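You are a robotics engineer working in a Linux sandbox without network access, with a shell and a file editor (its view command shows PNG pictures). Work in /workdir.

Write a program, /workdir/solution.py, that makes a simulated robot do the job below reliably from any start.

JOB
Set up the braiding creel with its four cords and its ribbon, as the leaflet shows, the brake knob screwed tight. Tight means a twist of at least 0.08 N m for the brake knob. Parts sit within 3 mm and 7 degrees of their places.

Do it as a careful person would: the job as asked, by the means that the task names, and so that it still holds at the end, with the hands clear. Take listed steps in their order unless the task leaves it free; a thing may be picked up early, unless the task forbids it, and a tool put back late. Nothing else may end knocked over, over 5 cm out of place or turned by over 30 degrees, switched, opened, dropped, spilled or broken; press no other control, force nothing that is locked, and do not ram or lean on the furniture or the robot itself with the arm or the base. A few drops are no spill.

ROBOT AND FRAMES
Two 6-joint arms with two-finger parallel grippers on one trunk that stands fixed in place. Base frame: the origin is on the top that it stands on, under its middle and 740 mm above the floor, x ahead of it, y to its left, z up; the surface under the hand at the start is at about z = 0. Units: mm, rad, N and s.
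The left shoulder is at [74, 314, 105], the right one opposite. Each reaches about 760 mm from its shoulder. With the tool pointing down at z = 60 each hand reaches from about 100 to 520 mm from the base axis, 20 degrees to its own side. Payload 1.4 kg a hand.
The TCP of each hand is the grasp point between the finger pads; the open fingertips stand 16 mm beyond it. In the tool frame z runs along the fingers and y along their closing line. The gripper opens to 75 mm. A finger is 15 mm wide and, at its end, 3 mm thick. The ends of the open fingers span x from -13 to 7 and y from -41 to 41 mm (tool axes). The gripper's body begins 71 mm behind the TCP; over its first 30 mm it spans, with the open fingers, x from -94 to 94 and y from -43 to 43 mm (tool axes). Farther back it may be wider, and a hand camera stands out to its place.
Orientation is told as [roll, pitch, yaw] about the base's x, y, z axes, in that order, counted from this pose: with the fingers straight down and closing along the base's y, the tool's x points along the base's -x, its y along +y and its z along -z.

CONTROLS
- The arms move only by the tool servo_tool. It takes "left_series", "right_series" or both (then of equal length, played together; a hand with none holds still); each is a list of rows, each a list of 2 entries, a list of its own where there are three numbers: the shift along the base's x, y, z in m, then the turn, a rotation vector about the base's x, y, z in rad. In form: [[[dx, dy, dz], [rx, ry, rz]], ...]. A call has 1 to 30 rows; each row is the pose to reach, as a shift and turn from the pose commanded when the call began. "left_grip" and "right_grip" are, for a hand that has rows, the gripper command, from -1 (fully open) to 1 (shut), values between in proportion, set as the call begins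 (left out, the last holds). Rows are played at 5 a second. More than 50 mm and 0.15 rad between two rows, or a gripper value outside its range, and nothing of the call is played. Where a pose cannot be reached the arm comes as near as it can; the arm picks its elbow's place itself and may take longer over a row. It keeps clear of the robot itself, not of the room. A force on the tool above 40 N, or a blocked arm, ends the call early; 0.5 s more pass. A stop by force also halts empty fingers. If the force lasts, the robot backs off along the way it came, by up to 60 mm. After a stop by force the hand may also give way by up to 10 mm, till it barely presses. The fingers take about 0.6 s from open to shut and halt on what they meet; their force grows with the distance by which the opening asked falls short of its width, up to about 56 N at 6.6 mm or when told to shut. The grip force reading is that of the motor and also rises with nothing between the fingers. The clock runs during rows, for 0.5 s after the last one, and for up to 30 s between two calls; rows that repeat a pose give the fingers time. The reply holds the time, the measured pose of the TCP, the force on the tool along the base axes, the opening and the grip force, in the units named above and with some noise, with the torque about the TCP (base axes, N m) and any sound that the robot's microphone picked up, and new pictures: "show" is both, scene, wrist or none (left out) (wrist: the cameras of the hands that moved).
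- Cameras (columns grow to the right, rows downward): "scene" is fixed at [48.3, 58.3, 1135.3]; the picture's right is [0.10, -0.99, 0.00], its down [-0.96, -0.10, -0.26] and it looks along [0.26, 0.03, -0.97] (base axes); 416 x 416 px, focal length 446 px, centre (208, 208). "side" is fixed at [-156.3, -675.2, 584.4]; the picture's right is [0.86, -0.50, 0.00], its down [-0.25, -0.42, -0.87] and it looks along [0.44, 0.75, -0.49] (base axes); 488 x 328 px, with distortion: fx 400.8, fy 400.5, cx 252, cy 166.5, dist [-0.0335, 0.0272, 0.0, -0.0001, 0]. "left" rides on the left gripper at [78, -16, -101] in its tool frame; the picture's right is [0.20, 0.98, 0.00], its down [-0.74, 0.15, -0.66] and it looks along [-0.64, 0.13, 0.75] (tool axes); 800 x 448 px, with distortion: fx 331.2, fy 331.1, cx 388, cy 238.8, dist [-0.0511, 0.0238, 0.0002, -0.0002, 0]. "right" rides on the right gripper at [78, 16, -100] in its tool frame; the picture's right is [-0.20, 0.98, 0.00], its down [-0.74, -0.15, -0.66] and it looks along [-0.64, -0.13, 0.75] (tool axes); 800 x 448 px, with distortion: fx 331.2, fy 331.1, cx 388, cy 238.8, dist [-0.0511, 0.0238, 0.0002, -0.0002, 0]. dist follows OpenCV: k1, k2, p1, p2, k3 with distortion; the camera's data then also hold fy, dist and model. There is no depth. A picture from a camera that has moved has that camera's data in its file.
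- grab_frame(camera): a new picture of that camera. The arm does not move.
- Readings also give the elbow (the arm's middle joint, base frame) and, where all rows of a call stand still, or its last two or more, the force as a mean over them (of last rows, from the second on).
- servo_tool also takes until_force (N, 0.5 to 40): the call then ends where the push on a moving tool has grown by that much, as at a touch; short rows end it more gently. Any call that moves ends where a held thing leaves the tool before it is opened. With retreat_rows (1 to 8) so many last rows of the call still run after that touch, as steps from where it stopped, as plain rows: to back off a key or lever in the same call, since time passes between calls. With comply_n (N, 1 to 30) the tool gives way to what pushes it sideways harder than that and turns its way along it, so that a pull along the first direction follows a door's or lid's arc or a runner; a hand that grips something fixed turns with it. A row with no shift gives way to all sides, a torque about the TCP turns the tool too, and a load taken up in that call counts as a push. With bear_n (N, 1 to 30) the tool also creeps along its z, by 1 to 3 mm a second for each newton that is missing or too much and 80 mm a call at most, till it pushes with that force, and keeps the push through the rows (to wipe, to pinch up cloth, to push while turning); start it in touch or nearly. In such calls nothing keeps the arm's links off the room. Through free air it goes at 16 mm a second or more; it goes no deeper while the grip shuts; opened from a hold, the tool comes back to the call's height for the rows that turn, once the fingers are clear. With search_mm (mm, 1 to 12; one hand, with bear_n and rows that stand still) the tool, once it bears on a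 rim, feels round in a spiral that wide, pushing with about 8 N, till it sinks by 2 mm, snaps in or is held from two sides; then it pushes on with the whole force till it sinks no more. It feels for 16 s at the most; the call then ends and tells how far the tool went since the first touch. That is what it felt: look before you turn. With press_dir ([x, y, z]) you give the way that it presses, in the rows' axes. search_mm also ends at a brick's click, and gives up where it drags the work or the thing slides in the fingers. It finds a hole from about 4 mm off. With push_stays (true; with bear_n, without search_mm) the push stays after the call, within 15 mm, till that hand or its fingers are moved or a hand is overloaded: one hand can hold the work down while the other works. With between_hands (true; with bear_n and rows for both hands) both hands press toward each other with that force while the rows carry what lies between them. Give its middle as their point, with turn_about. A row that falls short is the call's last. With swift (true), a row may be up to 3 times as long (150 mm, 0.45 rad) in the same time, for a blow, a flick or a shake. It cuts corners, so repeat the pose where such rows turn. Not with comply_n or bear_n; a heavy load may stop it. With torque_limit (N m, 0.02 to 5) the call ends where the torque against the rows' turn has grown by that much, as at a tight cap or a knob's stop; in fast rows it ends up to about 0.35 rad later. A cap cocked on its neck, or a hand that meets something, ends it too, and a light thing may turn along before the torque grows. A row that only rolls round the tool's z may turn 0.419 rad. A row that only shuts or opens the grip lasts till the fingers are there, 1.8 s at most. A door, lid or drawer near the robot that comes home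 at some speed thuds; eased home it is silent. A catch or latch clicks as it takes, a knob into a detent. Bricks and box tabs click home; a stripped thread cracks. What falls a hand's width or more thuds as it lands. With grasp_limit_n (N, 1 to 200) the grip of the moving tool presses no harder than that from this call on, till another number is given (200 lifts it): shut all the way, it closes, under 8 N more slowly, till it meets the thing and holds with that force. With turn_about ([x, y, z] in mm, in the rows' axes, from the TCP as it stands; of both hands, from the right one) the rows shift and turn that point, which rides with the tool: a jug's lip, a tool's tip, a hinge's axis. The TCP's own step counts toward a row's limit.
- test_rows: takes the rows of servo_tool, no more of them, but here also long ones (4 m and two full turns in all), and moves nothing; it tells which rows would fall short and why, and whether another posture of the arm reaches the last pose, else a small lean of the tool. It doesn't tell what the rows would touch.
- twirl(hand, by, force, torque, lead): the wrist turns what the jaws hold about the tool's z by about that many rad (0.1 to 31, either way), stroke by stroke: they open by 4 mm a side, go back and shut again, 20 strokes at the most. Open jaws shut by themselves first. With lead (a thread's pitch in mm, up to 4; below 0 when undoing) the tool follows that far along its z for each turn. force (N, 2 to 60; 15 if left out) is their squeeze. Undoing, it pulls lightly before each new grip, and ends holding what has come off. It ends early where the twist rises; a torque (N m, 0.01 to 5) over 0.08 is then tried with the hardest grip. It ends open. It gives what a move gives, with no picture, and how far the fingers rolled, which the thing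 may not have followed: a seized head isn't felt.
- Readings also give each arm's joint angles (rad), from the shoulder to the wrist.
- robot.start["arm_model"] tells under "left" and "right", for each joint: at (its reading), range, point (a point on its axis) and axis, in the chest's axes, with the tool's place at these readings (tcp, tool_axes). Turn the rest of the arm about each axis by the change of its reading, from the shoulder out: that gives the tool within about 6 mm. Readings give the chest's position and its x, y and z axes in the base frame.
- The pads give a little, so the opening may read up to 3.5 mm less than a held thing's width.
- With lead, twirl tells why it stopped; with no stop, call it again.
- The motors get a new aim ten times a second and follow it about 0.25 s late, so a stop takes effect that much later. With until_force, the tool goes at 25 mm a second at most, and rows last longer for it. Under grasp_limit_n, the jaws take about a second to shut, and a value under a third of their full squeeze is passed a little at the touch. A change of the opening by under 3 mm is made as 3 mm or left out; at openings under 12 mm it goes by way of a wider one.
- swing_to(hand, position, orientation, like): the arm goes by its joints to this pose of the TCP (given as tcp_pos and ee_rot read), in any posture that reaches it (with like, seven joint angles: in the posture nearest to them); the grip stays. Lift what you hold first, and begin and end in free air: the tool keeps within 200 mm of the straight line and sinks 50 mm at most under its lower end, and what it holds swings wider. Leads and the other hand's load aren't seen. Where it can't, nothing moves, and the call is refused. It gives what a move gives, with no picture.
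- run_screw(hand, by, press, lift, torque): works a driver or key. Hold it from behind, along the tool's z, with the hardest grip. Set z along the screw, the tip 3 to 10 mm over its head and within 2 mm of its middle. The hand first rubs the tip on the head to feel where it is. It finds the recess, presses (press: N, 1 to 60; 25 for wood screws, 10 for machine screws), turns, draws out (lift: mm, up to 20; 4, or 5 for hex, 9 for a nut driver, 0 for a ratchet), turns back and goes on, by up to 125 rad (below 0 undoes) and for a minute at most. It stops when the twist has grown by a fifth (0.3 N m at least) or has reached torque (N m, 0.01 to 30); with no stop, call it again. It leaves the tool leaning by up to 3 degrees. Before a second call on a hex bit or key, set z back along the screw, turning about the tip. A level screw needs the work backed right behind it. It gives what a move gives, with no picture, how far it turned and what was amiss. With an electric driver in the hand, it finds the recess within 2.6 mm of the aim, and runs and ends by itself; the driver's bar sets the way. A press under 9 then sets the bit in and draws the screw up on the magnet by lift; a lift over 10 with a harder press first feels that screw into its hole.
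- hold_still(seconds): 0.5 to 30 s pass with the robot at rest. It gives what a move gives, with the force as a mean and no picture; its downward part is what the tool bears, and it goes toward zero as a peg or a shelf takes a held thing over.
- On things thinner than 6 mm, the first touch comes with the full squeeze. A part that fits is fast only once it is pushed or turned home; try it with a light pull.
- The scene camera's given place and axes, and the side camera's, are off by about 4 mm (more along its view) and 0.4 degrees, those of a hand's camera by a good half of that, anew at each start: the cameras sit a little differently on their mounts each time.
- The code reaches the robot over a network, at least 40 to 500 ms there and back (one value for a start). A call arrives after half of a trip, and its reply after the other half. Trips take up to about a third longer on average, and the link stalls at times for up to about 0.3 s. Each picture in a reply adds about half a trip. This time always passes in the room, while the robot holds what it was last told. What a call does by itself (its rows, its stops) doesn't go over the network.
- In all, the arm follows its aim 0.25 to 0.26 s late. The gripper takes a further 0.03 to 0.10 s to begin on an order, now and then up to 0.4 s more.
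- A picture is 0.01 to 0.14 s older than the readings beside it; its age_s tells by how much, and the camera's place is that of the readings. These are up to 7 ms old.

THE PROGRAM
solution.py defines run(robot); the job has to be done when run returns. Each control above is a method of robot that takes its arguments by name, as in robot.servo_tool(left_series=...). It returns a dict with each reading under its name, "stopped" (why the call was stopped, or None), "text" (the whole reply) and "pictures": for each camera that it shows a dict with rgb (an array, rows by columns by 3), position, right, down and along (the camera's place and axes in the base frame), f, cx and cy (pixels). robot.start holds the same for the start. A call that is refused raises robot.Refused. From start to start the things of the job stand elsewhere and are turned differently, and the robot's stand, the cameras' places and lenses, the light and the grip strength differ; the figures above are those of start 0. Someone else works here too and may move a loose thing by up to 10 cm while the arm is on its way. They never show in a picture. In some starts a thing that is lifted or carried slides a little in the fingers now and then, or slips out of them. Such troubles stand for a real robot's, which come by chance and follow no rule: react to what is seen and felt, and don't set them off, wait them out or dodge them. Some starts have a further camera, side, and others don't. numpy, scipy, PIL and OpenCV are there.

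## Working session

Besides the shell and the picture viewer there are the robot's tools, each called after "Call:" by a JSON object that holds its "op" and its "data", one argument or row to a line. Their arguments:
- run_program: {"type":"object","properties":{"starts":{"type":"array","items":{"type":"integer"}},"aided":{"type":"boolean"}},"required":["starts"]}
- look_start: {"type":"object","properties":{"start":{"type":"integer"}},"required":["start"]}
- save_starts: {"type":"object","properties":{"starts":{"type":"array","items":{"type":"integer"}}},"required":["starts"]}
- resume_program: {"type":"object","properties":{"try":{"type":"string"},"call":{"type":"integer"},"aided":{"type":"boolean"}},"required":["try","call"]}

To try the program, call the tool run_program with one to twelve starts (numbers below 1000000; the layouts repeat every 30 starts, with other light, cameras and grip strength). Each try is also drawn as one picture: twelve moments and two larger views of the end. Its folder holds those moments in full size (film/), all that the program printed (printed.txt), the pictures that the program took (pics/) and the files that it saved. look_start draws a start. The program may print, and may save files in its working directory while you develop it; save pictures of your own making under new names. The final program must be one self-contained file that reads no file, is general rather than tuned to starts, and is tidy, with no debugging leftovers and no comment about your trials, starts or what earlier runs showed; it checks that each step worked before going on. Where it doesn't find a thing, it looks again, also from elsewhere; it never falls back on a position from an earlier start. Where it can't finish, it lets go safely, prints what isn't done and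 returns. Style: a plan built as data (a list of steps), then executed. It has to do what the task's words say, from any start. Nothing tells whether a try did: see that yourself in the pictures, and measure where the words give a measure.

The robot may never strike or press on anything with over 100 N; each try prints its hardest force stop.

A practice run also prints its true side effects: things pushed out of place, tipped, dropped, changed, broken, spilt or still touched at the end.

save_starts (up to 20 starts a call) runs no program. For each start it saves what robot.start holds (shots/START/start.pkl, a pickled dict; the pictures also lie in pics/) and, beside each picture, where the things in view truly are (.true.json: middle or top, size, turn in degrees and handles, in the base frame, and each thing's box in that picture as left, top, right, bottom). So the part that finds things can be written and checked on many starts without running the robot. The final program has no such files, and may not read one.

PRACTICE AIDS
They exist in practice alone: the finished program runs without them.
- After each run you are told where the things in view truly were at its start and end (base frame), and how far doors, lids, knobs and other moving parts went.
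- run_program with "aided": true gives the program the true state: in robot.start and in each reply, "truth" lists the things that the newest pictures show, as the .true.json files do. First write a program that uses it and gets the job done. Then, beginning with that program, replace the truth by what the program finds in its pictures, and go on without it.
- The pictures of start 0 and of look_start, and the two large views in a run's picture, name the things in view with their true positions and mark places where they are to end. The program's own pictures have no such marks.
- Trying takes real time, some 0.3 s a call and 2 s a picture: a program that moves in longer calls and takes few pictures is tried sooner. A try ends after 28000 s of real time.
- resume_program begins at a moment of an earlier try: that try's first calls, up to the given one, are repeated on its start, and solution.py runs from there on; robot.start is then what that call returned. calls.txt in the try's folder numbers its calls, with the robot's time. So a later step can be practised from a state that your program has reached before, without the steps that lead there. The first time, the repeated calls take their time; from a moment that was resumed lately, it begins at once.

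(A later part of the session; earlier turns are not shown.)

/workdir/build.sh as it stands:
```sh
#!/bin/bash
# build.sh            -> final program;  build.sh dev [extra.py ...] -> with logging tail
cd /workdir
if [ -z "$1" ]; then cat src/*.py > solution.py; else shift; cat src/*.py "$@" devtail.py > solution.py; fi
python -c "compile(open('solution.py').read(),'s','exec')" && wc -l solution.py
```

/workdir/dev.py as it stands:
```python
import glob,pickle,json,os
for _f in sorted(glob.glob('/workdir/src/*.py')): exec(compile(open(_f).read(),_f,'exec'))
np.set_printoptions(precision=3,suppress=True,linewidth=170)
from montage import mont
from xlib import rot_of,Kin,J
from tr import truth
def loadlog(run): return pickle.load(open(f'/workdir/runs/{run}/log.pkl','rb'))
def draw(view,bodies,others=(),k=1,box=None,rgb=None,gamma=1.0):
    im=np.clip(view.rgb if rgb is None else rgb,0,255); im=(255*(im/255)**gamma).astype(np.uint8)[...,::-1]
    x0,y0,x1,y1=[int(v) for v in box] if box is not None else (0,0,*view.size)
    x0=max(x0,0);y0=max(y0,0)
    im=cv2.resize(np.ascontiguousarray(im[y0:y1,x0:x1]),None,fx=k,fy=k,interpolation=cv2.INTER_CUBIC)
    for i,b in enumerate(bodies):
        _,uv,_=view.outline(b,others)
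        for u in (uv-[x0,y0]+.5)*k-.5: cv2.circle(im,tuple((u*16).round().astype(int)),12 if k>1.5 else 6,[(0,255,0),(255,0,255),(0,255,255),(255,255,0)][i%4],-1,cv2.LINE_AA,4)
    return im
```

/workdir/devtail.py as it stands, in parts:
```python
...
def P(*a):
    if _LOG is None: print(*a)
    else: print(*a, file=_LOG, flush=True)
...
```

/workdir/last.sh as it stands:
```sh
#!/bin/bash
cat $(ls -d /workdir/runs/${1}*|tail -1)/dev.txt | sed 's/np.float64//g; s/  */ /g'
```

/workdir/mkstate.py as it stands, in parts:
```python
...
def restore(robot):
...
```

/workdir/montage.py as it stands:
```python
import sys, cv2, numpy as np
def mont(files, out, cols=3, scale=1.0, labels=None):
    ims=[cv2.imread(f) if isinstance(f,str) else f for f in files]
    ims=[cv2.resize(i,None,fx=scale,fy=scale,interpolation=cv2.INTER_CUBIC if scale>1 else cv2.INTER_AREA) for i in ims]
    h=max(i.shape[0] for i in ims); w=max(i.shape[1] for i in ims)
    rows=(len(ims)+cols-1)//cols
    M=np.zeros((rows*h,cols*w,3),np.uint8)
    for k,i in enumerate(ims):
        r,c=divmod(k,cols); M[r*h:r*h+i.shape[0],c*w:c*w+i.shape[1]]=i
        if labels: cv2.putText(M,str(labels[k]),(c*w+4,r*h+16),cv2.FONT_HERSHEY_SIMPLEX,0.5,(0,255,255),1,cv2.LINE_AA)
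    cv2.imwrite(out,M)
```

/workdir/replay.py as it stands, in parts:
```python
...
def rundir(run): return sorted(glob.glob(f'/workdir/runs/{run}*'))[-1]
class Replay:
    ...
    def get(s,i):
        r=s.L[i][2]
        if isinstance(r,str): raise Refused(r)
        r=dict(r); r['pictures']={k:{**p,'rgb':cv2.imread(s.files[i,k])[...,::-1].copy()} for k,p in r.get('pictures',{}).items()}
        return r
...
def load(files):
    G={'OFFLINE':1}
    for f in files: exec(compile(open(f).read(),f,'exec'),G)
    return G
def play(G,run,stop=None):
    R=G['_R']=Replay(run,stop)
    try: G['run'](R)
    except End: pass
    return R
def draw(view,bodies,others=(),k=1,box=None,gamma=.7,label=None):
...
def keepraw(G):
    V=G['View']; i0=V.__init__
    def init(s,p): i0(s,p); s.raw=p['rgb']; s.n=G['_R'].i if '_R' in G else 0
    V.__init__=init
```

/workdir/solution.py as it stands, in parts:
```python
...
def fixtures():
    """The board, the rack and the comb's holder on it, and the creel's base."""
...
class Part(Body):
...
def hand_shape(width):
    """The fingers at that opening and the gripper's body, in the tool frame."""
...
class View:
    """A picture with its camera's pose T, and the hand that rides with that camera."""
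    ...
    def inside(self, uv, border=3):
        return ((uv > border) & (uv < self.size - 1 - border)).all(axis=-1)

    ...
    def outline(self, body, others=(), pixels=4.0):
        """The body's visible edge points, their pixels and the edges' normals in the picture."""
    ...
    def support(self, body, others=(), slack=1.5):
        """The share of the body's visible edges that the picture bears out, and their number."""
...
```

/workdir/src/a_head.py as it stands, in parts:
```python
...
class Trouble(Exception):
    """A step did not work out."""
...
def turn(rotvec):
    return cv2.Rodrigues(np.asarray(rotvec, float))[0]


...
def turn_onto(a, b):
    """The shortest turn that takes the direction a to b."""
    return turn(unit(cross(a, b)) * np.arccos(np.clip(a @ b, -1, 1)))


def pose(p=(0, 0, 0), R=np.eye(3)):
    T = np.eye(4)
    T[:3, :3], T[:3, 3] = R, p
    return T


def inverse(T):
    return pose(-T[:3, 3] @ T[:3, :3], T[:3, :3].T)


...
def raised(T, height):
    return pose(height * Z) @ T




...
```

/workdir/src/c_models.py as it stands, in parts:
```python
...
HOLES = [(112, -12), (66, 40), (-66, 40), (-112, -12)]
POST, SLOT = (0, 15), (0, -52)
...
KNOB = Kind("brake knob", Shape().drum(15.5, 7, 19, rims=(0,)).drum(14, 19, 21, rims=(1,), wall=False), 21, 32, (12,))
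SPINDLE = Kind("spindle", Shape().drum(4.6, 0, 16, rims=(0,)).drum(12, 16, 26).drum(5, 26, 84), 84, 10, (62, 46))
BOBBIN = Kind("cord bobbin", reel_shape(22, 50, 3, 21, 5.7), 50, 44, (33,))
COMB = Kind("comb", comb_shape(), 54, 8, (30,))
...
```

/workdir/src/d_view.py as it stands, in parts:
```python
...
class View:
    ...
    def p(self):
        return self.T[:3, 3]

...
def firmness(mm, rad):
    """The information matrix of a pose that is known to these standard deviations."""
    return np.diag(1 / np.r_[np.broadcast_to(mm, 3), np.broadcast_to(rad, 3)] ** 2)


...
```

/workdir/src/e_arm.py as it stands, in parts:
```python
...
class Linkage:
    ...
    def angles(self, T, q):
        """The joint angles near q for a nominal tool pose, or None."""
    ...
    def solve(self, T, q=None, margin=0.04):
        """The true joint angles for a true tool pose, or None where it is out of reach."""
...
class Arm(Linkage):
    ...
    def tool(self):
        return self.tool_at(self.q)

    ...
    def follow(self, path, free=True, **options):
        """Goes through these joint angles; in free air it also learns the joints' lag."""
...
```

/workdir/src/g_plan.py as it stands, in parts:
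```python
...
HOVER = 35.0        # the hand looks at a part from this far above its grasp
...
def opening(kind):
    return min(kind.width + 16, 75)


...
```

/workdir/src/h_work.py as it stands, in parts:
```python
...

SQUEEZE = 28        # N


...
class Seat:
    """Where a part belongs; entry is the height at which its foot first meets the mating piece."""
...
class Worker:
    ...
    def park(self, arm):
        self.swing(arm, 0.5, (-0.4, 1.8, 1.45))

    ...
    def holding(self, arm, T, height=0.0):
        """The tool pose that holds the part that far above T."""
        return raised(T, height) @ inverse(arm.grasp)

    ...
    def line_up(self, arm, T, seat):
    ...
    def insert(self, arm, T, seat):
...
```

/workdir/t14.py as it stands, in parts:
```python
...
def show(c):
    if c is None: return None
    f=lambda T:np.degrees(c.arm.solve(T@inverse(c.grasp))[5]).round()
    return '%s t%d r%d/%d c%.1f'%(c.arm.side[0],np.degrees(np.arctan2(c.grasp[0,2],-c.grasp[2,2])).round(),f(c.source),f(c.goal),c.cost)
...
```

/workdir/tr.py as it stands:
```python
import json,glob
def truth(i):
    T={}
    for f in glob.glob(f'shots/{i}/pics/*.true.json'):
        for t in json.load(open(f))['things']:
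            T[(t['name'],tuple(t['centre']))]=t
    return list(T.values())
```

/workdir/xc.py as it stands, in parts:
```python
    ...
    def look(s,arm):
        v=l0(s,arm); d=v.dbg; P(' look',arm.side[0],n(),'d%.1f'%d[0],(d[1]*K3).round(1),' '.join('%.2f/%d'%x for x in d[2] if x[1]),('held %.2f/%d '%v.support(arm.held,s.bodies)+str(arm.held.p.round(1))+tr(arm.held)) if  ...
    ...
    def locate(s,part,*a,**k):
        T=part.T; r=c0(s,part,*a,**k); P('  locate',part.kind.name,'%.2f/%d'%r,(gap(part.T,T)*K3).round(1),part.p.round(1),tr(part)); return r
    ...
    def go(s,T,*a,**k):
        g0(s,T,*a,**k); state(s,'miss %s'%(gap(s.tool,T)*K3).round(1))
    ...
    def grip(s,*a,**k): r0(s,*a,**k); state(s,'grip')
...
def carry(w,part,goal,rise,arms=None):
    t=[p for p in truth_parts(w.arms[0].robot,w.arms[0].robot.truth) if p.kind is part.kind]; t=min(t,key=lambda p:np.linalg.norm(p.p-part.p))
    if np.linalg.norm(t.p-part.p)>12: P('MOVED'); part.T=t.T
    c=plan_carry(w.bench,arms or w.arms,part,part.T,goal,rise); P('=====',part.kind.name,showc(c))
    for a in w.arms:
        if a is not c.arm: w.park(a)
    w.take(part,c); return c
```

View /workdir/v/a.png

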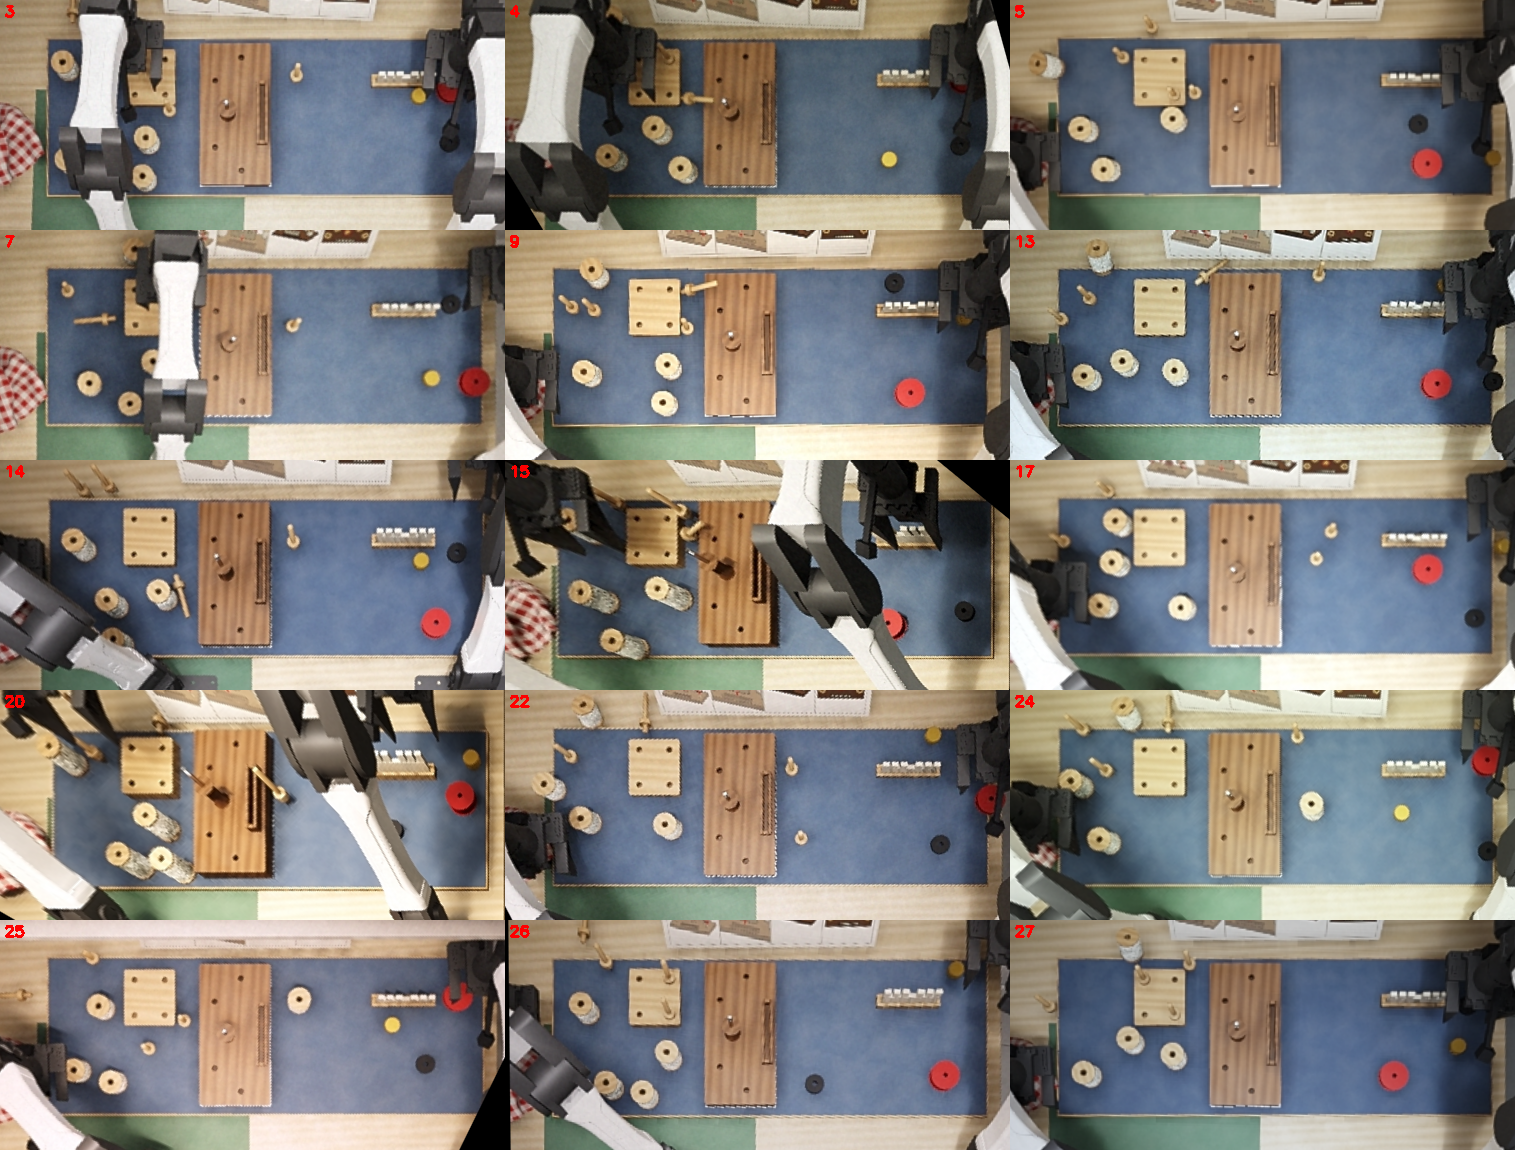

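```bash
cd /workdir && cat >> src/h_work.py <<'E'

    def sweep(self, arm, T, angles):
        """Turns the tool about the axis of the knob, which stands at T."""
        path, q = [], arm.q
        for angle in angles:
            q = arm.solve(T @ pose(R=turn(angle * Z)) @ inverse(arm.grasp), q)
            if q is None:
                break
            path.append(q)
        if not path:
            raise Trouble("the wrist cannot turn the knob")
        arm.follow(path, free=False)
        return angles[len(path) - 1]

    def screw(self, arm, T, seat):
        knob = arm.held
        self.line_up(arm, T, seat)
        T = raised(T, THREAD_START - seat.home)
        arm.go(self.holding(arm, T, -1.5), step=2, free=False)
        arm.held, knob.seat, angle = None, seat, 0
        for _ in range(30):
            angle = self.sweep(arm, T, np.arange(angle, STROKE + 0.05, 0.1))
            arm.grip(0, grasp_limit_n=TWIST_SQUEEZE)
            for end in (0, -STROKE):
                start, angle = angle, self.sweep(arm, T, np.arange(angle, end - 0.05, -0.1))
                T = raised(T, max(PITCH * (angle - start) / (2 * np.pi), seat.home - T[2, 3]))
                if arm.reply[arm.side + "_moment"][2] > TIGHT:
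                    break
            tight = arm.reply[arm.side + "_moment"][2] > TIGHT
            arm.grip(opening(KNOB))
            knob.T = T
            if tight:
                break
            if _ % 3 == 0:
                self.bench.look(arm)
        arm.go(raised(arm.tool, HOVER), step=8, free=False)
        self.bench.locate(knob, [self.bench.look(arm)], firmness((1, 1, 3), 0.01))
E
python - <<'E'
s=open('/workdir/src/h_work.py').read()
s=s.replace("SQUEEZE = 28        # N\n","SQUEEZE, TWIST_SQUEEZE = 28, 22\nTHREAD_START, PITCH, STROKE, TIGHT = 110, 1.25, 1.7, 0.15\n")
open('/workdir/src/h_work.py','w').write(s)
E
python mkstate.py 016 120
cat > e6.py <<'E'

def main(robot):
    w=restore(robot); arm=w.left; get=lambda k:[p for p in w.bench.parts if p.kind is k and not p.seat]
    s=Seat(KNOB,POST,113,102); R=(arm.tool@arm.grasp)[:3,:3]; T=pose(s.T[:3,3],turn_onto(R[:,2],Z)@R)
    w.screw(arm,T,s)
    for k,e,h in ((SPINDLE,33,17),(BOBBIN,101,43)):
        for at in (HOLES[0],HOLES[3],HOLES[1],HOLES[2]):
            s=Seat(k,at,e,h); p=min(get(k),key=lambda p:p.p[0]); c=carry(w,p,s.T,s.rise); P('MARK',len(robot.log)-1); w.insert(c.arm,c.goal,s)
    s=Seat(COMB,SLOT,47.3,33); c=carry(w,get(COMB)[0],s.T,s.rise); P('MARK',len(robot.log)-1); w.insert(c.arm,c.goal,s)
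    for a in w.arms: w.park(a)
E
./build.sh dev xc.py state.py e6.py; sed -n 118,122p runs/016_start0/calls.txt
```

```text
state at 120 35788
1191 solution.py
118 200.0 s servo_tool
119 201.5 s servo_tool
120 205.2 s servo_tool
121 206.0 s servo_tool
122 207.3 s servo_tool
```

Call:
{"op": "resume_program", "data": {
  "try": "016_start0",
  "call": 120,
  "aided": true
}}

```text
start 0: the program ran to its end; ended at 822 s after 303 calls; force stops 0; side effects: cr comb is still touched; picture: runs/019_start0/film.png
truly, at the start (base frame, mm): creel base middle [390.0, 160.0, 61.0], turned 0.0 degrees; creel spindle middle [448.0, 512.0, 51.0], turned -178.0 degrees; cord bobbin middle [518.0, 498.0, 34.0], turned 35.0 degrees; creel spindle middle [513.0, 261.0, 51.0], turned 5.0 degrees; cord bobbin middle [319.0, 451.0, 34.0], turned 63.0 degrees; creel spindle middle [531.0, 390.0, 51.0], turned 6.0 degrees; cord bobbin middle [252.0, 353.0, 34.0], turned -113.0 degrees; creel spindle middle [500.0, 300.0, 52.0], turned -90.0 degrees; cord bobbin middle [352.0, 329.0, 34.0], turned -115.0 degrees; ribbon bobbin middle [377.0, -237.0, 18.0], turned 137.0 degrees; brake disc middle [343.0, -316.0, 15.0], turned -96.0 degrees; guide comb middle [460.0, -175.0, 36.0], turned -90.0 degrees; brake knob middle [526.0, -189.0, 20.0], turned 92.0 degrees; napkin middle [325.0, 663.0, 19.0], its own corners [[330.0, 776.0, 1.0], [367.0, 684.0, 1.0], [285.0, 569.0, 1.0], [240.0, 722.0, 1.0]], 33% lying open; blue work board middle [390.0, 100.0, 13.0], turned -90.0 degrees
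truly, at the end (base frame, mm): creel base middle [390.0, 160.0, 61.0], turned 0.0 degrees; creel spindle middle [502.0, 148.0, 59.0], turned 134.0 degrees; cord bobbin middle [324.0, 200.0, 68.0], turned 0.0 degrees; creel spindle middle [456.0, 200.0, 59.0], turned 3.0 degrees; cord bobbin middle [278.0, 147.0, 68.0], turned 1.0 degrees; creel spindle middle [324.0, 200.0, 59.0], turned -15.0 degrees; cord bobbin middle [502.0, 148.0, 68.0], turned -162.0 degrees; creel spindle middle [278.0, 148.0, 59.0], turned -135.0 degrees; cord bobbin middle [456.0, 199.0, 68.0], turned -135.0 degrees; ribbon bobbin middle [390.0, 175.0, 82.0], turned -166.0 degrees; brake disc middle [389.0, 176.0, 97.0], turned -60.0 degrees; guide comb middle [384.0, 107.0, 73.0], turned -179.0 degrees; brake knob middle [390.0, 175.0, 113.0], turned 153.0 degrees; blue work board middle [390.0, 100.0, 13.0], turned -90.0 degrees; leaflet middle [674.0, 98.0, 133.0], turned -90.0 degrees; napkin middle [325.0, 663.0, 19.0], its own corners [[330.0, 776.0, 1.0], [367.0, 684.0, 1.0], [285.0, 569.0, 1.0], [240.0, 722.0, 1.0]], 33% lying open
Traceback (most recent call last):
  File "solution.py", line 1186, in run
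    try: (globals().get('main') or _run)(px)
         ~~~~~~~~~~~~~~~~~~~~~~~~~~~~~~~^^^^
  File "solution.py", line 1154, in main
    s=Seat(COMB,SLOT,47.3,33); c=carry(w,get(COMB)[0],s.T,s.rise); P('MARK',len(robot.log)-1); w.insert(c.arm,c.goal,s)
                                                                                               ~~~~~~~~^^^^^^^^^^^^^^^^
  File "solution.py", line 1040, in insert
    raise Trouble("does not go in")
<run_path>.Trouble: does not go in
```

```bash
cd /workdir && ./last.sh | grep -E "=====|MARK|held|locate|Trouble" | cut -c1-150 | sed 's/\[[^]]*\] 0\./ 0./' | awk '!/^ look l/ || /held/' | sed 's/^ look . \(#[0-9]*\).*held/\1 held/' ; ./last.sh | sed -n '/===== comb/,$p' | cut -c1-170
```

```text
#2 held 0.58/59 [ -0.3 15.6 121.1]err [-1.2 0.5 0.6] tilt 1 yaw 151.0 z [121.0, 1
#5 held 0.71/59 [ 0.6 14.2 114.4]err [-0.4 0.2 -0.1] tilt 0 yaw 151.0 z [114.0, 135
 locate brake knob 0.81/84 [ 0.6 0.8 0.7 6.8 -1.1 -0. ] [ 0.6 15.8 102.7] err [0.6 0.7 0.2] tilt 0 yaw 153.0 z [102.0, 123.0]
===== spindle l t16 r2/4 c0.2
 locate spindle 0.79/144 [ 0.2 -1.1 -0.1 2. 0.4 0.4] [ 58.2 350.9 8.9] err [ 0.2 -1.2 -0.1] tilt 0 yaw -178.0 z [9.0, 93.0]
 locate spindle 0.84/163 [ 0.1 0.1 -0.2 1.9 0.5 0.4] [ 58.3 351. 8.7] err [ 0.3 -1.2 -0.3] tilt 0 yaw -178.0 z [9.0, 93.0]
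 locate spindle 0.85/92 [-0.1 0.5 -0. -0.1 -0.2 -0.4] [ 58.2 351.5 8.7] err [ 0.3 -0.7 -0.3] tilt 0 yaw -178.0 z [9.0, 93.0]
MARK 97
#99 held 0.72/99 [109.6 -15.4 45.4]err [ 1.1 -0.3 -1.6] tilt 1 yaw 135.0 z [47.0,
#102 held 0.75/92 [111.7 -9.8 32.5]err [ 1.9 0.1 -1.5] tilt 0 yaw 136.0 z [34.0, 1
 locate spindle 0.80/120 [ 0.3 -0.5 -0.5 -0.6 0.1 -0.1] [112.9 -12.1 14.9] err [ 1.8 -0.1 -2.1] tilt 0 yaw 136.0 z [17.0, 101.0]
===== spindle l t8 r14/5 c0.1
 locate spindle 0.75/135 [ 0.1 0. -0.1 -0.3 -0.7 0. ] [110.1 140. 9.9] err [ 0.1 0. -0.1] tilt 0 yaw -90.0 z [10.0, 94.0]
 locate spindle 0.79/159 [ 0.2 0.1 -0.2 0.7 -1.1 0.7] [110.3 140.1 9.7] err [ 0.3 0.1 -0.3] tilt 0 yaw -90.0 z [10.0, 94.0]
 locate spindle 0.73/81 [ 0.3 -0.3 -0. 0.1 0.1 0.2] [110.6 139.8 9.7] err [ 0.5 -0.2 -0.3] tilt 0 yaw -90.0 z [10.0, 94.0]
MARK 118
#120 held 0.71/86 [-112.3 -12.4 45.9]err [ 0.6 -0.6 -1.1] tilt 1 yaw -135.0 z [46
#123 held 0.71/86 [-111.4 -12. 35.6]err [ 0.6 -0.1 -0.4] tilt 1 yaw -134.0 z [36.0,
 locate spindle 0.71/137 [-1.8 0.9 0.2 7.1 19.8 0.4] [-112.7 -11.4 17.1] err [0. 0.3 0.1] tilt 0 yaw -135.0 z [17.0, 101.0]
===== spindle l t16 r-5/-1 c0.2
 locate spindle 0.84/145 [ 0.2 -0. -0.2 0.3 -1.1 0.1] [123.2 101. 8.8] err [ 0.2 -0. -0.2] tilt 0 yaw 5.0 z [9.0, 93.0]
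 locate spindle 0.84/161 [ 0.4 0.1 -0.2 0.1 -0.4 -0.1] [123.6 101. 8.7] err [ 0.5 0. -0.3] tilt 0 yaw 5.0 z [9.0, 93.0]
 locate spindle 0.86/90 [ 0.2 0.1 0. 0.2 -0. 0.1] [123.8 101.1 8.7] err [ 0.7 0.1 -0.3] tilt 0 yaw 5.0 z [9.0, 93.0]
MARK 136
#138 held 0.74/97 [65.7 38.8 44.7]err [ 0.4 -0.2 -1.3] tilt 1 yaw 0.0 z [46.0, 1
#141 held 0.80/90 [64.3 40.2 32.5]err [ 0.5 0.1 -1.5] tilt 1 yaw 0.0 z [33.0, 1
 locate spindle 0.78/140 [-1.1 0.5 -0.1 4.6 19.9 0.2] [65.5 40.1 16.9] err [ 0.3 -0. -0.1] tilt 0 yaw 5.0 z [17.0, 101.0]
===== spindle l t16 r-5/5 c0.2
 locate spindle 0.60/142 [ 0.3 0.2 -0.1 -0. -0.4 -0.1] [141.3 230.2 8.9] err [ 0.2 0.2 -0.1] tilt 0 yaw 6.0 z [9.0, 93.0]
 locate spindle 0.71/163 [ 0.2 0.1 -0.2 -1. -0.5 -0.5] [141.4 230.4 8.7] err [ 0.4 0.4 -0.3] tilt 0 yaw 6.0 z [9.0, 93.0]
 locate spindle 0.78/92 [ 0.2 0.2 -0.1 0.1 -0.1 0.1] [141.6 230.6 8.6] err [ 0.6 0.6 -0.4] tilt 0 yaw 6.0 z [9.0, 93.0]
MARK 158
#160 held 0.71/99 [-67.3 39.5 44.4]err [ 0.8 -0.8 -0.6] tilt 1 yaw -15.0 z [45.0, 
#163 held 0.68/99 [-64.6 38.6 37.2]err [ 1.2 -0.4 -0.8] tilt 0 yaw -15.0 z [37.0, 1
 locate spindle 0.72/138 [-0.3 0.2 -0. 4.3 18.3 0.7] [-65.7 40. 17. ] err [ 1.1 -0.2 -0. ] tilt 0 yaw -15.0 z [17.0, 101.0]
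===== cord bobbin l t24 r5/4 c0.4
 locate cord bobbin 0.81/247 [ 0.3 -0.1 -0. 1.7 -3.7 -0.2] [-137.7 192.9 9. ] err [ 0.2 -0.1 -0. ] tilt 0 yaw -113.0 z [9.0, 59.0]
 locate cord bobbin 0.66/284 [ 0.2 0.5 -0. -0.6 0.8 -0.4] [-137.5 193.4 8.9] err [ 0.4 0.4 -0.1] tilt 0 yaw -113.0 z [9.0, 59.0]
 locate cord bobbin 0.63/202 [ 0.4 0.1 -0.1 -1.5 0.4 -3.8] [-137.1 193.4 8.8] err [ 0.8 0.5 -0.2] tilt 0 yaw -113.0 z [9.0, 59.0]
MARK 183
#185 held 0.52/210 [110.9 -16.4 115.6]err [ 2.1 -0.2 -0.4] tilt 0 yaw -149.0 z [116
#188 held 0.54/210 [112.9 -14.7 106. ]err [ 1.9 -0.4 0. ] tilt 1 yaw -149.0 z [106.
 locate cord bobbin 0.79/233 [-0.1 0.9 -0.7 4.2 -3.4 0.6] [112.6 -12.3 42.9] err [ 0.5 -0.3 -0.1] tilt 0 yaw -162.0 z [43.0, 93.0]
===== cord bobbin l t8 r1/5 c0.0
 locate cord bobbin 0.86/231 [ 0. 0.2 0.1 1.5 -2.6 -0. ] [-71. 291.2 9.1] err [-0. 0.1 0.1] tilt 0 yaw 63.0 z [9.0, 59.0]
 locate cord bobbin 0.80/272 [-0.3 0.1 -0.1 0.2 -0.5 -0.1] [-71.2 291.3 8.9] err [-0.3 0.3 -0.1] tilt 0 yaw 63.0 z [9.0, 59.0]
 locate cord bobbin 0.75/188 [ 0.9 -0.1 -0.2 0.8 -0.1 1.3] [-70.3 291.2 8.7] err [-0.3 0.2 -0.3] tilt 0 yaw 63.0 z [9.0, 59.0]
MARK 208
#210 held 0.74/223 [-114. -16. 117.8]err [ 0.3 -0.1 0.8] tilt 1 yaw 2.0 z [117.0,
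#213 held 0.74/223 [-110.9 -14.5 105.1]err [ 0. -0.3 0.1] tilt 0 yaw 1.0 z [104.0
 locate cord bobbin 0.74/222 [-0.4 -0.2 0.2 -4. -8. 0. ] [-112. -13. 43.5] err [-0.2 0.1 0.5] tilt 0 yaw 1.0 z [43.0, 93.0]
===== cord bobbin l t16 r-1/-1 c0.2
 locate cord bobbin 0.84/238 [ 0.2 0. 0.2 0.2 -3.1 -0.1] [-37.8 169. 9.2] err [0.1 0. 0.2] tilt 0 yaw -115.0 z [9.0, 59.0]
 locate cord bobbin 0.85/281 [-0.2 0.3 -0. -0.6 -2.6 -2.1] [-38. 169.3 9.1] err [-0.1 0.3 0.1] tilt 0 yaw -115.0 z [9.0, 59.0]
 locate cord bobbin 0.78/196 [ 0.4 0.3 -0.2 -0.4 -1.5 -1.8] [-37.6 169.6 8.9] err [ 0.2 0.6 -0.1] tilt 0 yaw -115.0 z [9.0, 59.0]
MARK 230
#232 held 0.73/209 [ 65.5 37.6 115.3]err [ 0.7 -0.3 -0.7] tilt 1 yaw -134.0 z [1
#235 held 0.74/209 [ 66.5 38.1 104.9]err [ 1.4 0.1 -1.1] tilt 0 yaw -134.0 z [10
 locate cord bobbin 0.84/227 [ 0.7 -0.3 0.5 2. -9.3 -0.1] [66.6 39.4 42.7] err [ 0.4 0.4 -0.3] tilt 0 yaw -135.0 z [43.0, 93.0]
===== cord bobbin l t16 r-4/6 c0.2
 locate cord bobbin 0.75/239 [-0. -0.7 -0.1 -0. 0.2 -0. ] [128. 337.3 8.9] err [ 0. -0.7 -0.1] tilt 0 yaw 35.0 z [9.0, 59.0]
 locate cord bobbin 0.72/245 [-0.8 0. -0.3 -1.3 2.3 0.6] [127.2 337.4 8.6] err [-0.7 -0.6 -0.4] tilt 0 yaw 35.0 z [9.0, 59.0]
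 locate cord bobbin 0.70/194 [ 1.1 -0.7 -0. -0.6 0.7 0.7] [128.3 336.7 8.5] err [-0.6 -0.3 -0.5] tilt 0 yaw 35.0 z [9.0, 59.0]
MARK 255
#257 held 0.58/231 [-73.8 41.7 112.6]err [-1. -0.4 0.6] tilt 2 yaw 1.0 z [112.0, 
#260 held 0.54/231 [-65.3 39.4 104.7]err [-1.4 0.5 -0.3] tilt 1 yaw 0.0 z [104.
 locate cord bobbin 0.76/231 [ 2.4 -0.4 -0.5 1.3 -11. 1.3] [-65.2 39.9 42.6] err [ 0.5 -0. -0.4] tilt 0 yaw 0.0 z [43.0, 93.0]
===== comb r t32 r-79/50 c3.2
 locate comb 0.76/171 [ 0. 2.9 -0.3 1.8 -0.2 0.8] [ 70. -332.1 8.7] err [ 0. 2.8 -0.3] tilt 0 yaw -90.0 z [9.0, 63.0]
 locate comb 0.70/243 [ 0.1 0.5 -0.3 0.3 0.9 0.4] [ 70.1 -331.6 8.5] err [ 0.2 3.3 -0.5] tilt 0 yaw -90.0 z [9.0, 63.0]
 locate comb 0.78/129 [ 1.5 2.7 -0.3 1.2 -0.5 -9.2] [ 71.6 -328.9 8.1] err [ 0.6 6. -0.9] tilt 0 yaw -90.0 z [9.0, 63.0]
MARK 277
#279 held 0.66/200 [ -5.4 -54.7 61. ]err [6.3 5.5 2.9] tilt 1 yaw -179.0 z [58.0,
#282 held 0.63/200 [ -0.4 -56.2 48.2]err [5.8 0.2 0.2] tilt 1 yaw -179.0 z [47.0,
#288 held 0.56/200 [ -0.6 -55.1 50.6]err [8. 4.7 1.6] tilt 2 yaw -179.0 z [48.0, 104.0]
#291 held 0.52/200 [ -0.6 -56.9 50.5]err [ 5.5 -0.6 0.5] tilt 0 yaw -179.0 z [50
#296 held 0.50/200 [ 0.6 -50. 58. ]err [ 6.6 5.1 -1. ] tilt 0 yaw -179.0 z [58.0, 1
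#299 held 0.64/200 [ -1.6 -56.5 48.2]err [ 5.7 -0.1 0.2] tilt 0 yaw -179.0 z [48.0
 s=Seat(COMB,SLOT,47.3,33); c=carry(w,get(COMB)[0],s.T,s.rise); P('MARK',len(robot.log)-1); w.insert(c.arm,c.goal,s)
 raise Trouble("does not go in")
<run_path>.Trouble: does not go in
===== comb r t32 r-79/50 c3.2
 look r #268 d2.7 [ -1.4 -2.2 -3.4 1.9 -12.9 -5.1] 0.93/141 0.77/2 0.86/108 
 locate comb 0.76/171 [ 0. 2.9 -0.3 1.8 -0.2 0.8] [ 70. -332.1 8.7] err [ 0. 2.8 -0.3] tilt 0 yaw -90.0 z [9.0, 63.0]
 #269 miss [ 0. -1. -1.3 -4.8 3.1 1.5] F [-1.3, -0.1, -0.8] M [-0.06, -0.05, 0.04] w 23.6 0.1 
 #270 miss [-0.7 -1. 0.9 -3.8 -1.3 -4.7] F [-0.3, -0.2, 1.5] M [0.0, 0.0, 0.01] w 23.6 0.0 
 look r #271 d1.7 [-1. -0.5 -1.1 2.5 0.4 -2.6] 0.92/141 0.30/3 0.80/80 
 locate comb 0.70/243 [ 0.1 0.5 -0.3 0.3 0.9 0.4] [ 70.1 -331.6 8.5] err [ 0.2 3.3 -0.5] tilt 0 yaw -90.0 z [9.0, 63.0]
 #272 miss [ 0.9 -1.2 1.6 0.8 -6.7 -4.5] F [-2.5, -0.6, 0.1] M [-0.02, 0.0, -0.03] w 23.6 0.2 
 #273 miss [-0.6 -1.5 0.3 -2.4 1.2 -2.1] F [-2.5, -0.4, 0.0] M [-0.01, 0.0, -0.05] w 23.6 0.1 
 #274 miss [ 0.5 -0.4 -1.1 -1.2 -2.3 -1.1] F [-0.8, -0.3, 0.2] M [0.01, -0.02, 0.01] w 23.6 0.1 
 #275 grip F [-2.7, -1.2, 0.0] M [-0.02, 0.0, -0.02] w 7.6 27.4 
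 look r #276 d1.4 [-0.4 0.2 -0.3 0.1 -2.4 0.7] 0.92/152 0.79/96 
 locate comb 0.78/129 [ 1.5 2.7 -0.3 1.2 -0.5 -9.2] [ 71.6 -328.9 8.1] err [ 0.6 6. -0.9] tilt 0 yaw -90.0 z [9.0, 63.0]
 #277 miss [-1.2 -1.1 -4.6 -1.9 11. -2.7] F [-1.2, 0.0, -1.5] M [0.0, -0.04, -0.01] w 7.6 26.4 [ 70.1 -330.1 23.7]
MARK 277
 look r #279 d2.2 [-0.3 -0.8 0.3 -2.3 13.7 -1.9] 0.87/86 0.20/56 0.33/238 held 0.66/200 [ -5.4 -54.7 61. ]err [6.3 5.5 2.9] tilt 1 yaw -179.0 z [58.0, 113.0]
 #280 miss [-1.8 0.2 7.3 17.6 -1.7 3.8] F [-0.6, -1.4, -0.8] M [0.05, 0.04, 0.02] w 7.6 26.6 [ -1.7 -51.1 62.6]
 #281 miss [-2.5 -3.2 -2.5 -9.5 11.3 2.8] F [-0.7, -1.4, 2.1] M [-0.04, 0.17, 0.02] w 7.6 26.3 [ -2.9 -55.5 47.8]
 look r #282 d1.2 [ 2.1 -0. -0.3 -3.3 -6.2 -3.3] 0.93/82 0.48/50 0.60/244 held 0.63/200 [ -0.4 -56.2 48.2]err [5.8 0.2 0.2] tilt 1 yaw -179.0 z [47.0, 103.0]
 #283 miss [ 0.5 -0.1 -2.5 -7.8 5.8 -2.1] F [-1.1, -1.9, -0.5] M [-0.04, 0.01, 0.01] w 7.6 26.5 [ 0.3 -52.4 47.7]
 #284 miss [ 1. -2. -3.5 -0.2 -1.5 -5.8] F [-0.5, -0.6, -1.6] M [0.02, -0.02, 0.0] w 7.6 26.5 [ 1. -54.1 46.8]
 #285 miss [-0.2 -1.3 -3.9 -3.2 -0.4 0.8] F [0.1, -1.7, -1.5] M [0.02, 0.04, 0.02] w 7.6 26.7 [ -0.1 -53.4 46.4]
 #286 miss [-0.7 -2.4 6.6 -0.1 -1.4 0.4] F [1.6, 0.3, 1.8] M [-0.05, 0.07, 0.02] w 7.6 26.4 [ -0.7 -54.4 45.9]
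 look r #288 d1.1 [0.3 1.3 0.2 0.2 3. 0. ] 0.92/81 0.17/58 0.30/238 held 0.56/200 [ -0.6 -55.1 50.6]err [8. 4.7 1.6] tilt 2 yaw -179.0 z [48.0, 104.0]
 #289 miss [ -1.1 -2.8 -3.4 -10.2 7.3 -2. ] F [-0.4, -1.2, -0.9] M [-0.02, -0.01, 0.02] w 7.6 26.4 [ -1.3 -55.2 51.9]
 #290 miss [-2. -3.5 0.1 -8.2 5.4 -1. ] F [0.7, -0.1, 0.2] M [0.0, 0.0, 0.0] w 7.6 26.2 [ -2.2 -55.8 50.4]
 look r #291 d0.9 [ 1.4 -0.7 -0.4 -3.3 -3.1 -1.4] 0.94/82 0.52/52 0.55/253 held 0.52/200 [ -0.6 -56.9 50.5]err [ 5.5 -0.6 0.5] tilt 0 yaw -179.0 z [50.0, 104.0]
 #292 miss [-0.3 -0.8 -0.3 -0.8 4.8 -0.3] F [-1.3, -0.6, -0.4] M [-0.04, -0.01, -0.01] w 7.6 26.7 [ -0.5 -52.8 50. ]
 #293 miss [-0.2 -0.6 0.1 -0.5 1.9 1.6] F [-1.4, -0.5, -1.4] M [0.03, 0.0, 0.01] w 7.6 26.3 [ -0.3 -52.6 50.4]
 #294 miss [-0.8 -1.8 6.3 2.3 1.3 0.8] F [1.9, 2.6, 3.7] M [-0.01, 0.14, 0.04] w 7.6 26.7 [ -0.8 -53.8 45.6]
 look r #296 d1.1 [ 0.1 2. -1.9 -0.5 -1.2 0.1] 0.92/83 0.34/57 0.36/247 held 0.50/200 [ 0.6 -50. 58. ]err [ 6.6 5.1 -1. ] tilt 0 yaw -179.0 z [58.0, 113.0]
 #297 miss [ -2.3 -4.2 -8.2 -24.1 17.3 -1.7] F [-0.1, 0.2, -0.8] M [-0.06, -0.01, 0.01] w 7.6 26.7 [ -2.9 -57. 47. ]
 #298 miss [ -2.1 -1.6 -2.7 -12.8 9.4 1.1] F [1.3, 0.6, -0.5] M [-0.04, 0.01, 0.0] w 7.6 26.4 [ -2.4 -54. 47.6]
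 look r #299 d1.1 [ 0.8 -2.1 0.5 -2. -0.8 -2.2] 0.93/83 0.49/51 0.57/257 held 0.64/200 [ -1.6 -56.5 48.2]err [ 5.7 -0.1 0.2] tilt 0 yaw -179.0 z [48.0, 102.0]
 #300 miss [-0.5 -0.9 -1.9 -8.7 5.6 -0.3] F [-0.7, -2.0, -0.9] M [-0.04, 0.0, 0.06] w 7.6 26.7 [ -0.7 -53.2 48.3]
 #301 miss [-0.5 -2.1 -2.3 -5.7 3.7 -0.3] F [0.8, 2.0, -0.9] M [-0.03, 0.04, -0.01] w 7.6 26.3 [ -0.7 -54.3 47.9]
 #302 miss [ 0.3 0.2 -2.4 -4.4 1.7 -1.3] F [-0.7, -1.4, -1.7] M [-0.01, -0.05, 0.05] w 7.6 26.6 [ 0.2 -52. 47.9]
 #303 miss [-0.3 -1.8 6.4 -0.7 0.5 -3.8] F [1.9, 1.8, 2.1] M [-0.03, 0.08, 0.02] w 7.6 26.7 [ -0.4 -53.9 45.7]
Traceback (most recent call last):
 File "solution.py", line 1186, in run
 try: (globals().get('main') or _run)(px)
 ~~~~~~~~~~~~~~~~~~~~~~~~~~~~~~~^^^^
 File "solution.py", line 1154, in main
 s=Seat(COMB,SLOT,47.3,33); c=carry(w,get(COMB)[0],s.T,s.rise); P('MARK',len(robot.log)-1); w.insert(c.arm,c.goal,s)
 ~~~~~~~~^^^^^^^^^^^^^^^^
 File "solution.py", line 1040, in insert
 raise Trouble("does not go in")
<run_path>.Trouble: does not go in

cpu 13 s, 303 calls
```

```bash
cd /workdir && cat > show.py <<'E'
# usage: show.py RUN n1,n2,... [k] [cols] : replays a run and draws those looks with the model's edges
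import sys,io,contextlib
from replay import *
run=sys.argv[1]; want=[int(a) for a in sys.argv[2].split(',')]; k=float(sys.argv[3]) if len(sys.argv)>3 else 1; cols=int(sys.argv[4]) if len(sys.argv)>4 else 2
G=load([rundir(run)+'/solution.py']); keepraw(G); ims=[]; B=G['Bench']; l0=B.look
def look(s,arm,*a,**kw):
    v=l0(s,arm,*a,**kw)
    if v.n in want:
        w,h=v.size/k; box=None if k<=1 else (388-w/2,250-h/2,388+w/2,250+h/2)
        ims.append(draw(v,s.bodies,s.bodies,k,box,label=v.n)[::-1,::-1].copy())
    return v
B.look=look
with contextlib.redirect_stdout(io.StringIO()): play(G,run,max(want)+1)
mont(ims,'v/a.png',cols)
E
python show.py 019 271,276,279,282
```

```text
(no output)
```

View /workdir/v/a.png

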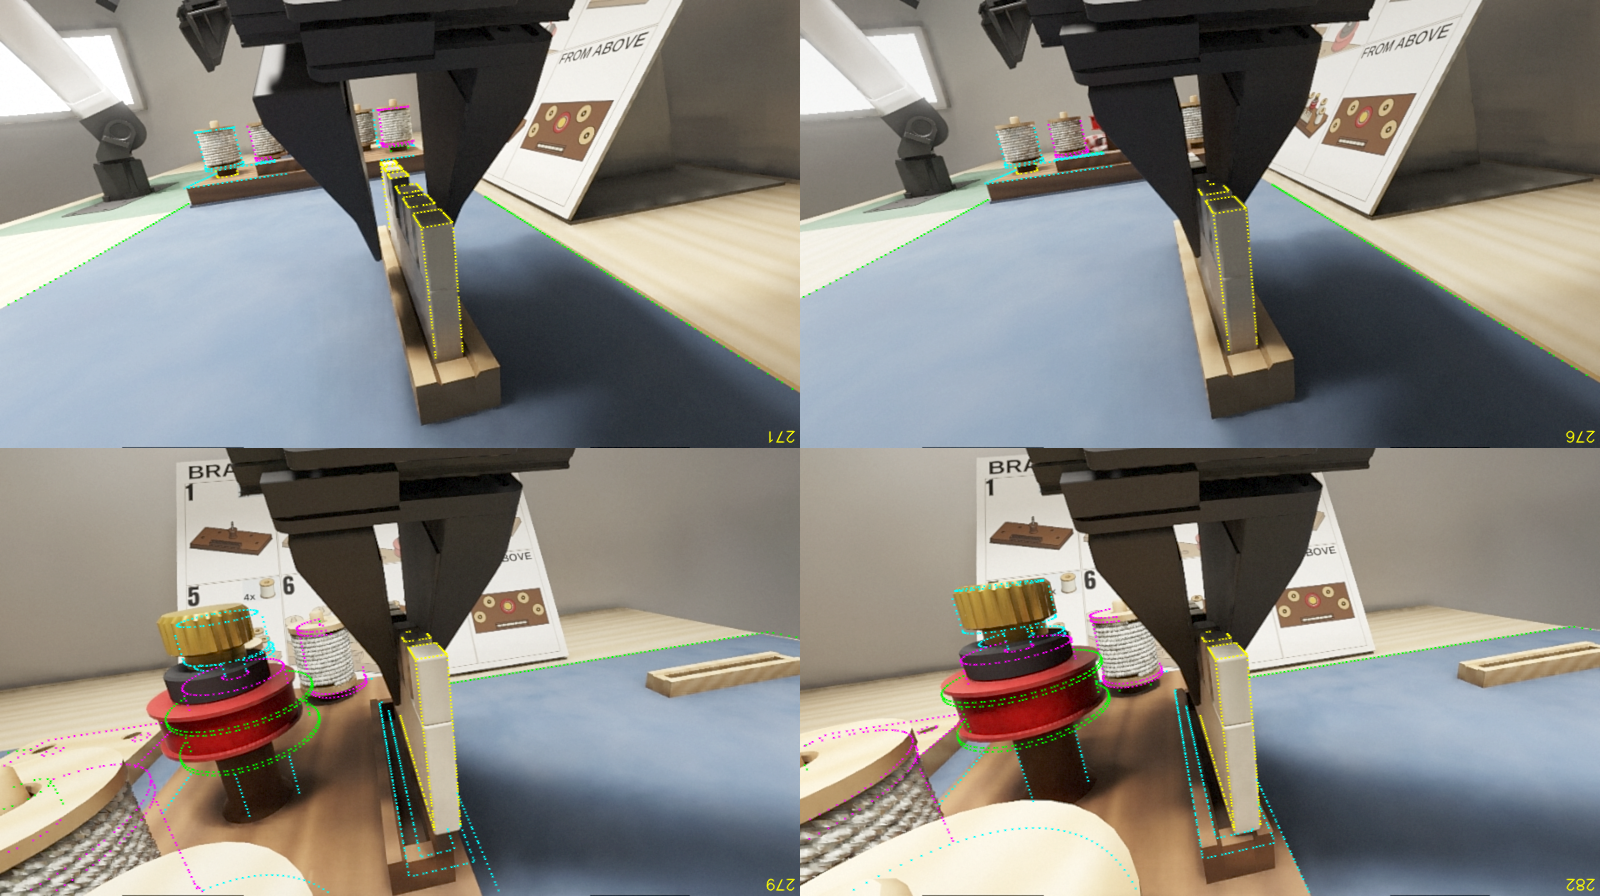

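```bash
cd /workdir && cat > collect.py <<'E'
# collect.py RUN... : replays runs and stores each look (picture file, fitted pose, joint readings, truth) in v/looks_RUN.pkl
import sys,io,contextlib
from replay import *
for run in sys.argv[1:]:
    G=load([rundir(run)+'/solution.py']); keepraw(G); out=[]; B=G['Bench']; l0=B.look
    def look(s,arm,*a,**kw):
        v=l0(s,arm,*a,**kw); R=G['_R']; px=arm.robot
        parts=G['truth_parts'](px,px.truth)
        held=min((p for p in parts if p.kind is arm.held.kind),key=lambda p:np.linalg.norm(p.p-arm.held.p),default=None) if arm.held else None
        out.append(dict(run=run,n=v.n,side=arm.side,file=R.files[v.n,arm.side],pic=R.L[v.n][2]['pictures'][arm.side],T=v.T,read=arm.read,lean=arm.lean.copy(),width=arm.width,mount=arm.mount,stand=arm.stand,
            parts=[(p.kind.name,p.T,p.t,p is held) for p in parts],sup=[v.support(b,s.bodies) for b in s.fixtures]))
        return v
    B.look=look
    with contextlib.redirect_stdout(io.StringIO()): play(G,run)
    pickle.dump(out,open(f'v/looks_{run}.pkl','wb')); print(run,len(out))
E
python collect.py 016 019
cat >> dev.py <<'E'
KN={k.name:k for k in list(globals().values()) if isinstance(k,Kind)}
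def looks(*runs):
    out=[]
    for run in runs:
        for d in pickle.load(open(f'/workdir/v/looks_{run}.pkl','rb')):
            rgb=cv2.imread(d['file'])[...,::-1]; v=View({**d['pic'],'rgb':rgb}); v.raw=rgb; v.T=d['T']; v.d=d
            v.riders=[(hand_shape(round(d['width'])),inverse(d['mount']))]
            v.parts=[]
            for name,T,t,held in d['parts']:
                p=Part(KN[name],T); p.t=t; p.held=held; v.parts.append(p)
            yield v
E
cat > t18.py <<'E'
from dev import *
# crops of the closest views of each kind, enlarged, with and without the model
F=fixtures(); best={}
for v in looks('016','019'):
    for p in v.parts:
        if p.held or p.t['tilt']>0: continue
        _,uv,_=v.outline(p,F+v.parts); n=len(uv); k=p.kind.name
        _,uv0,_=v.outline(p,[])
        if n and v.inside(uv,20).all() and n>.85*len(uv0) and v.d['width']>p.kind.width+10 and v.d['sup'][3][1]>200 and v.d['sup'][3][0]>.55:
            c=uv.mean(0); h=int(np.abs(uv-c).max()+14); b=(max(c[0]-h,0),max(c[1]-h,0),c[0]+h,c[1]+h)
            best.setdefault(k,[]).append((n,v.d['n'],draw(v,[p],F+v.parts,390/(2*h),b,rgb=v.raw,gamma=.7)[::-1,::-1]))
ims=[]
for k,l in best.items():
    l.sort(key=lambda x:-x[0]); ims+=[l[0][2].copy(),l[min(2,len(l)-1)][2].copy()]; print(k,[x[:2] for x in l[:3]])
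mont(ims,'v/a.png',4)
E
python t18.py
```

```text
016 39
019 64
spindle [(139, 171), (138, 128), (119, 221)]
cord bobbin [(221, 221), (123, 4), (85, 4)]
brake knob [(101, 53), (100, 72), (99, 34)]
ribbon bobbin [(290, 66), (248, 63), (240, 84)]
brake disc [(136, 89), (114, 86), (113, 44)]
```

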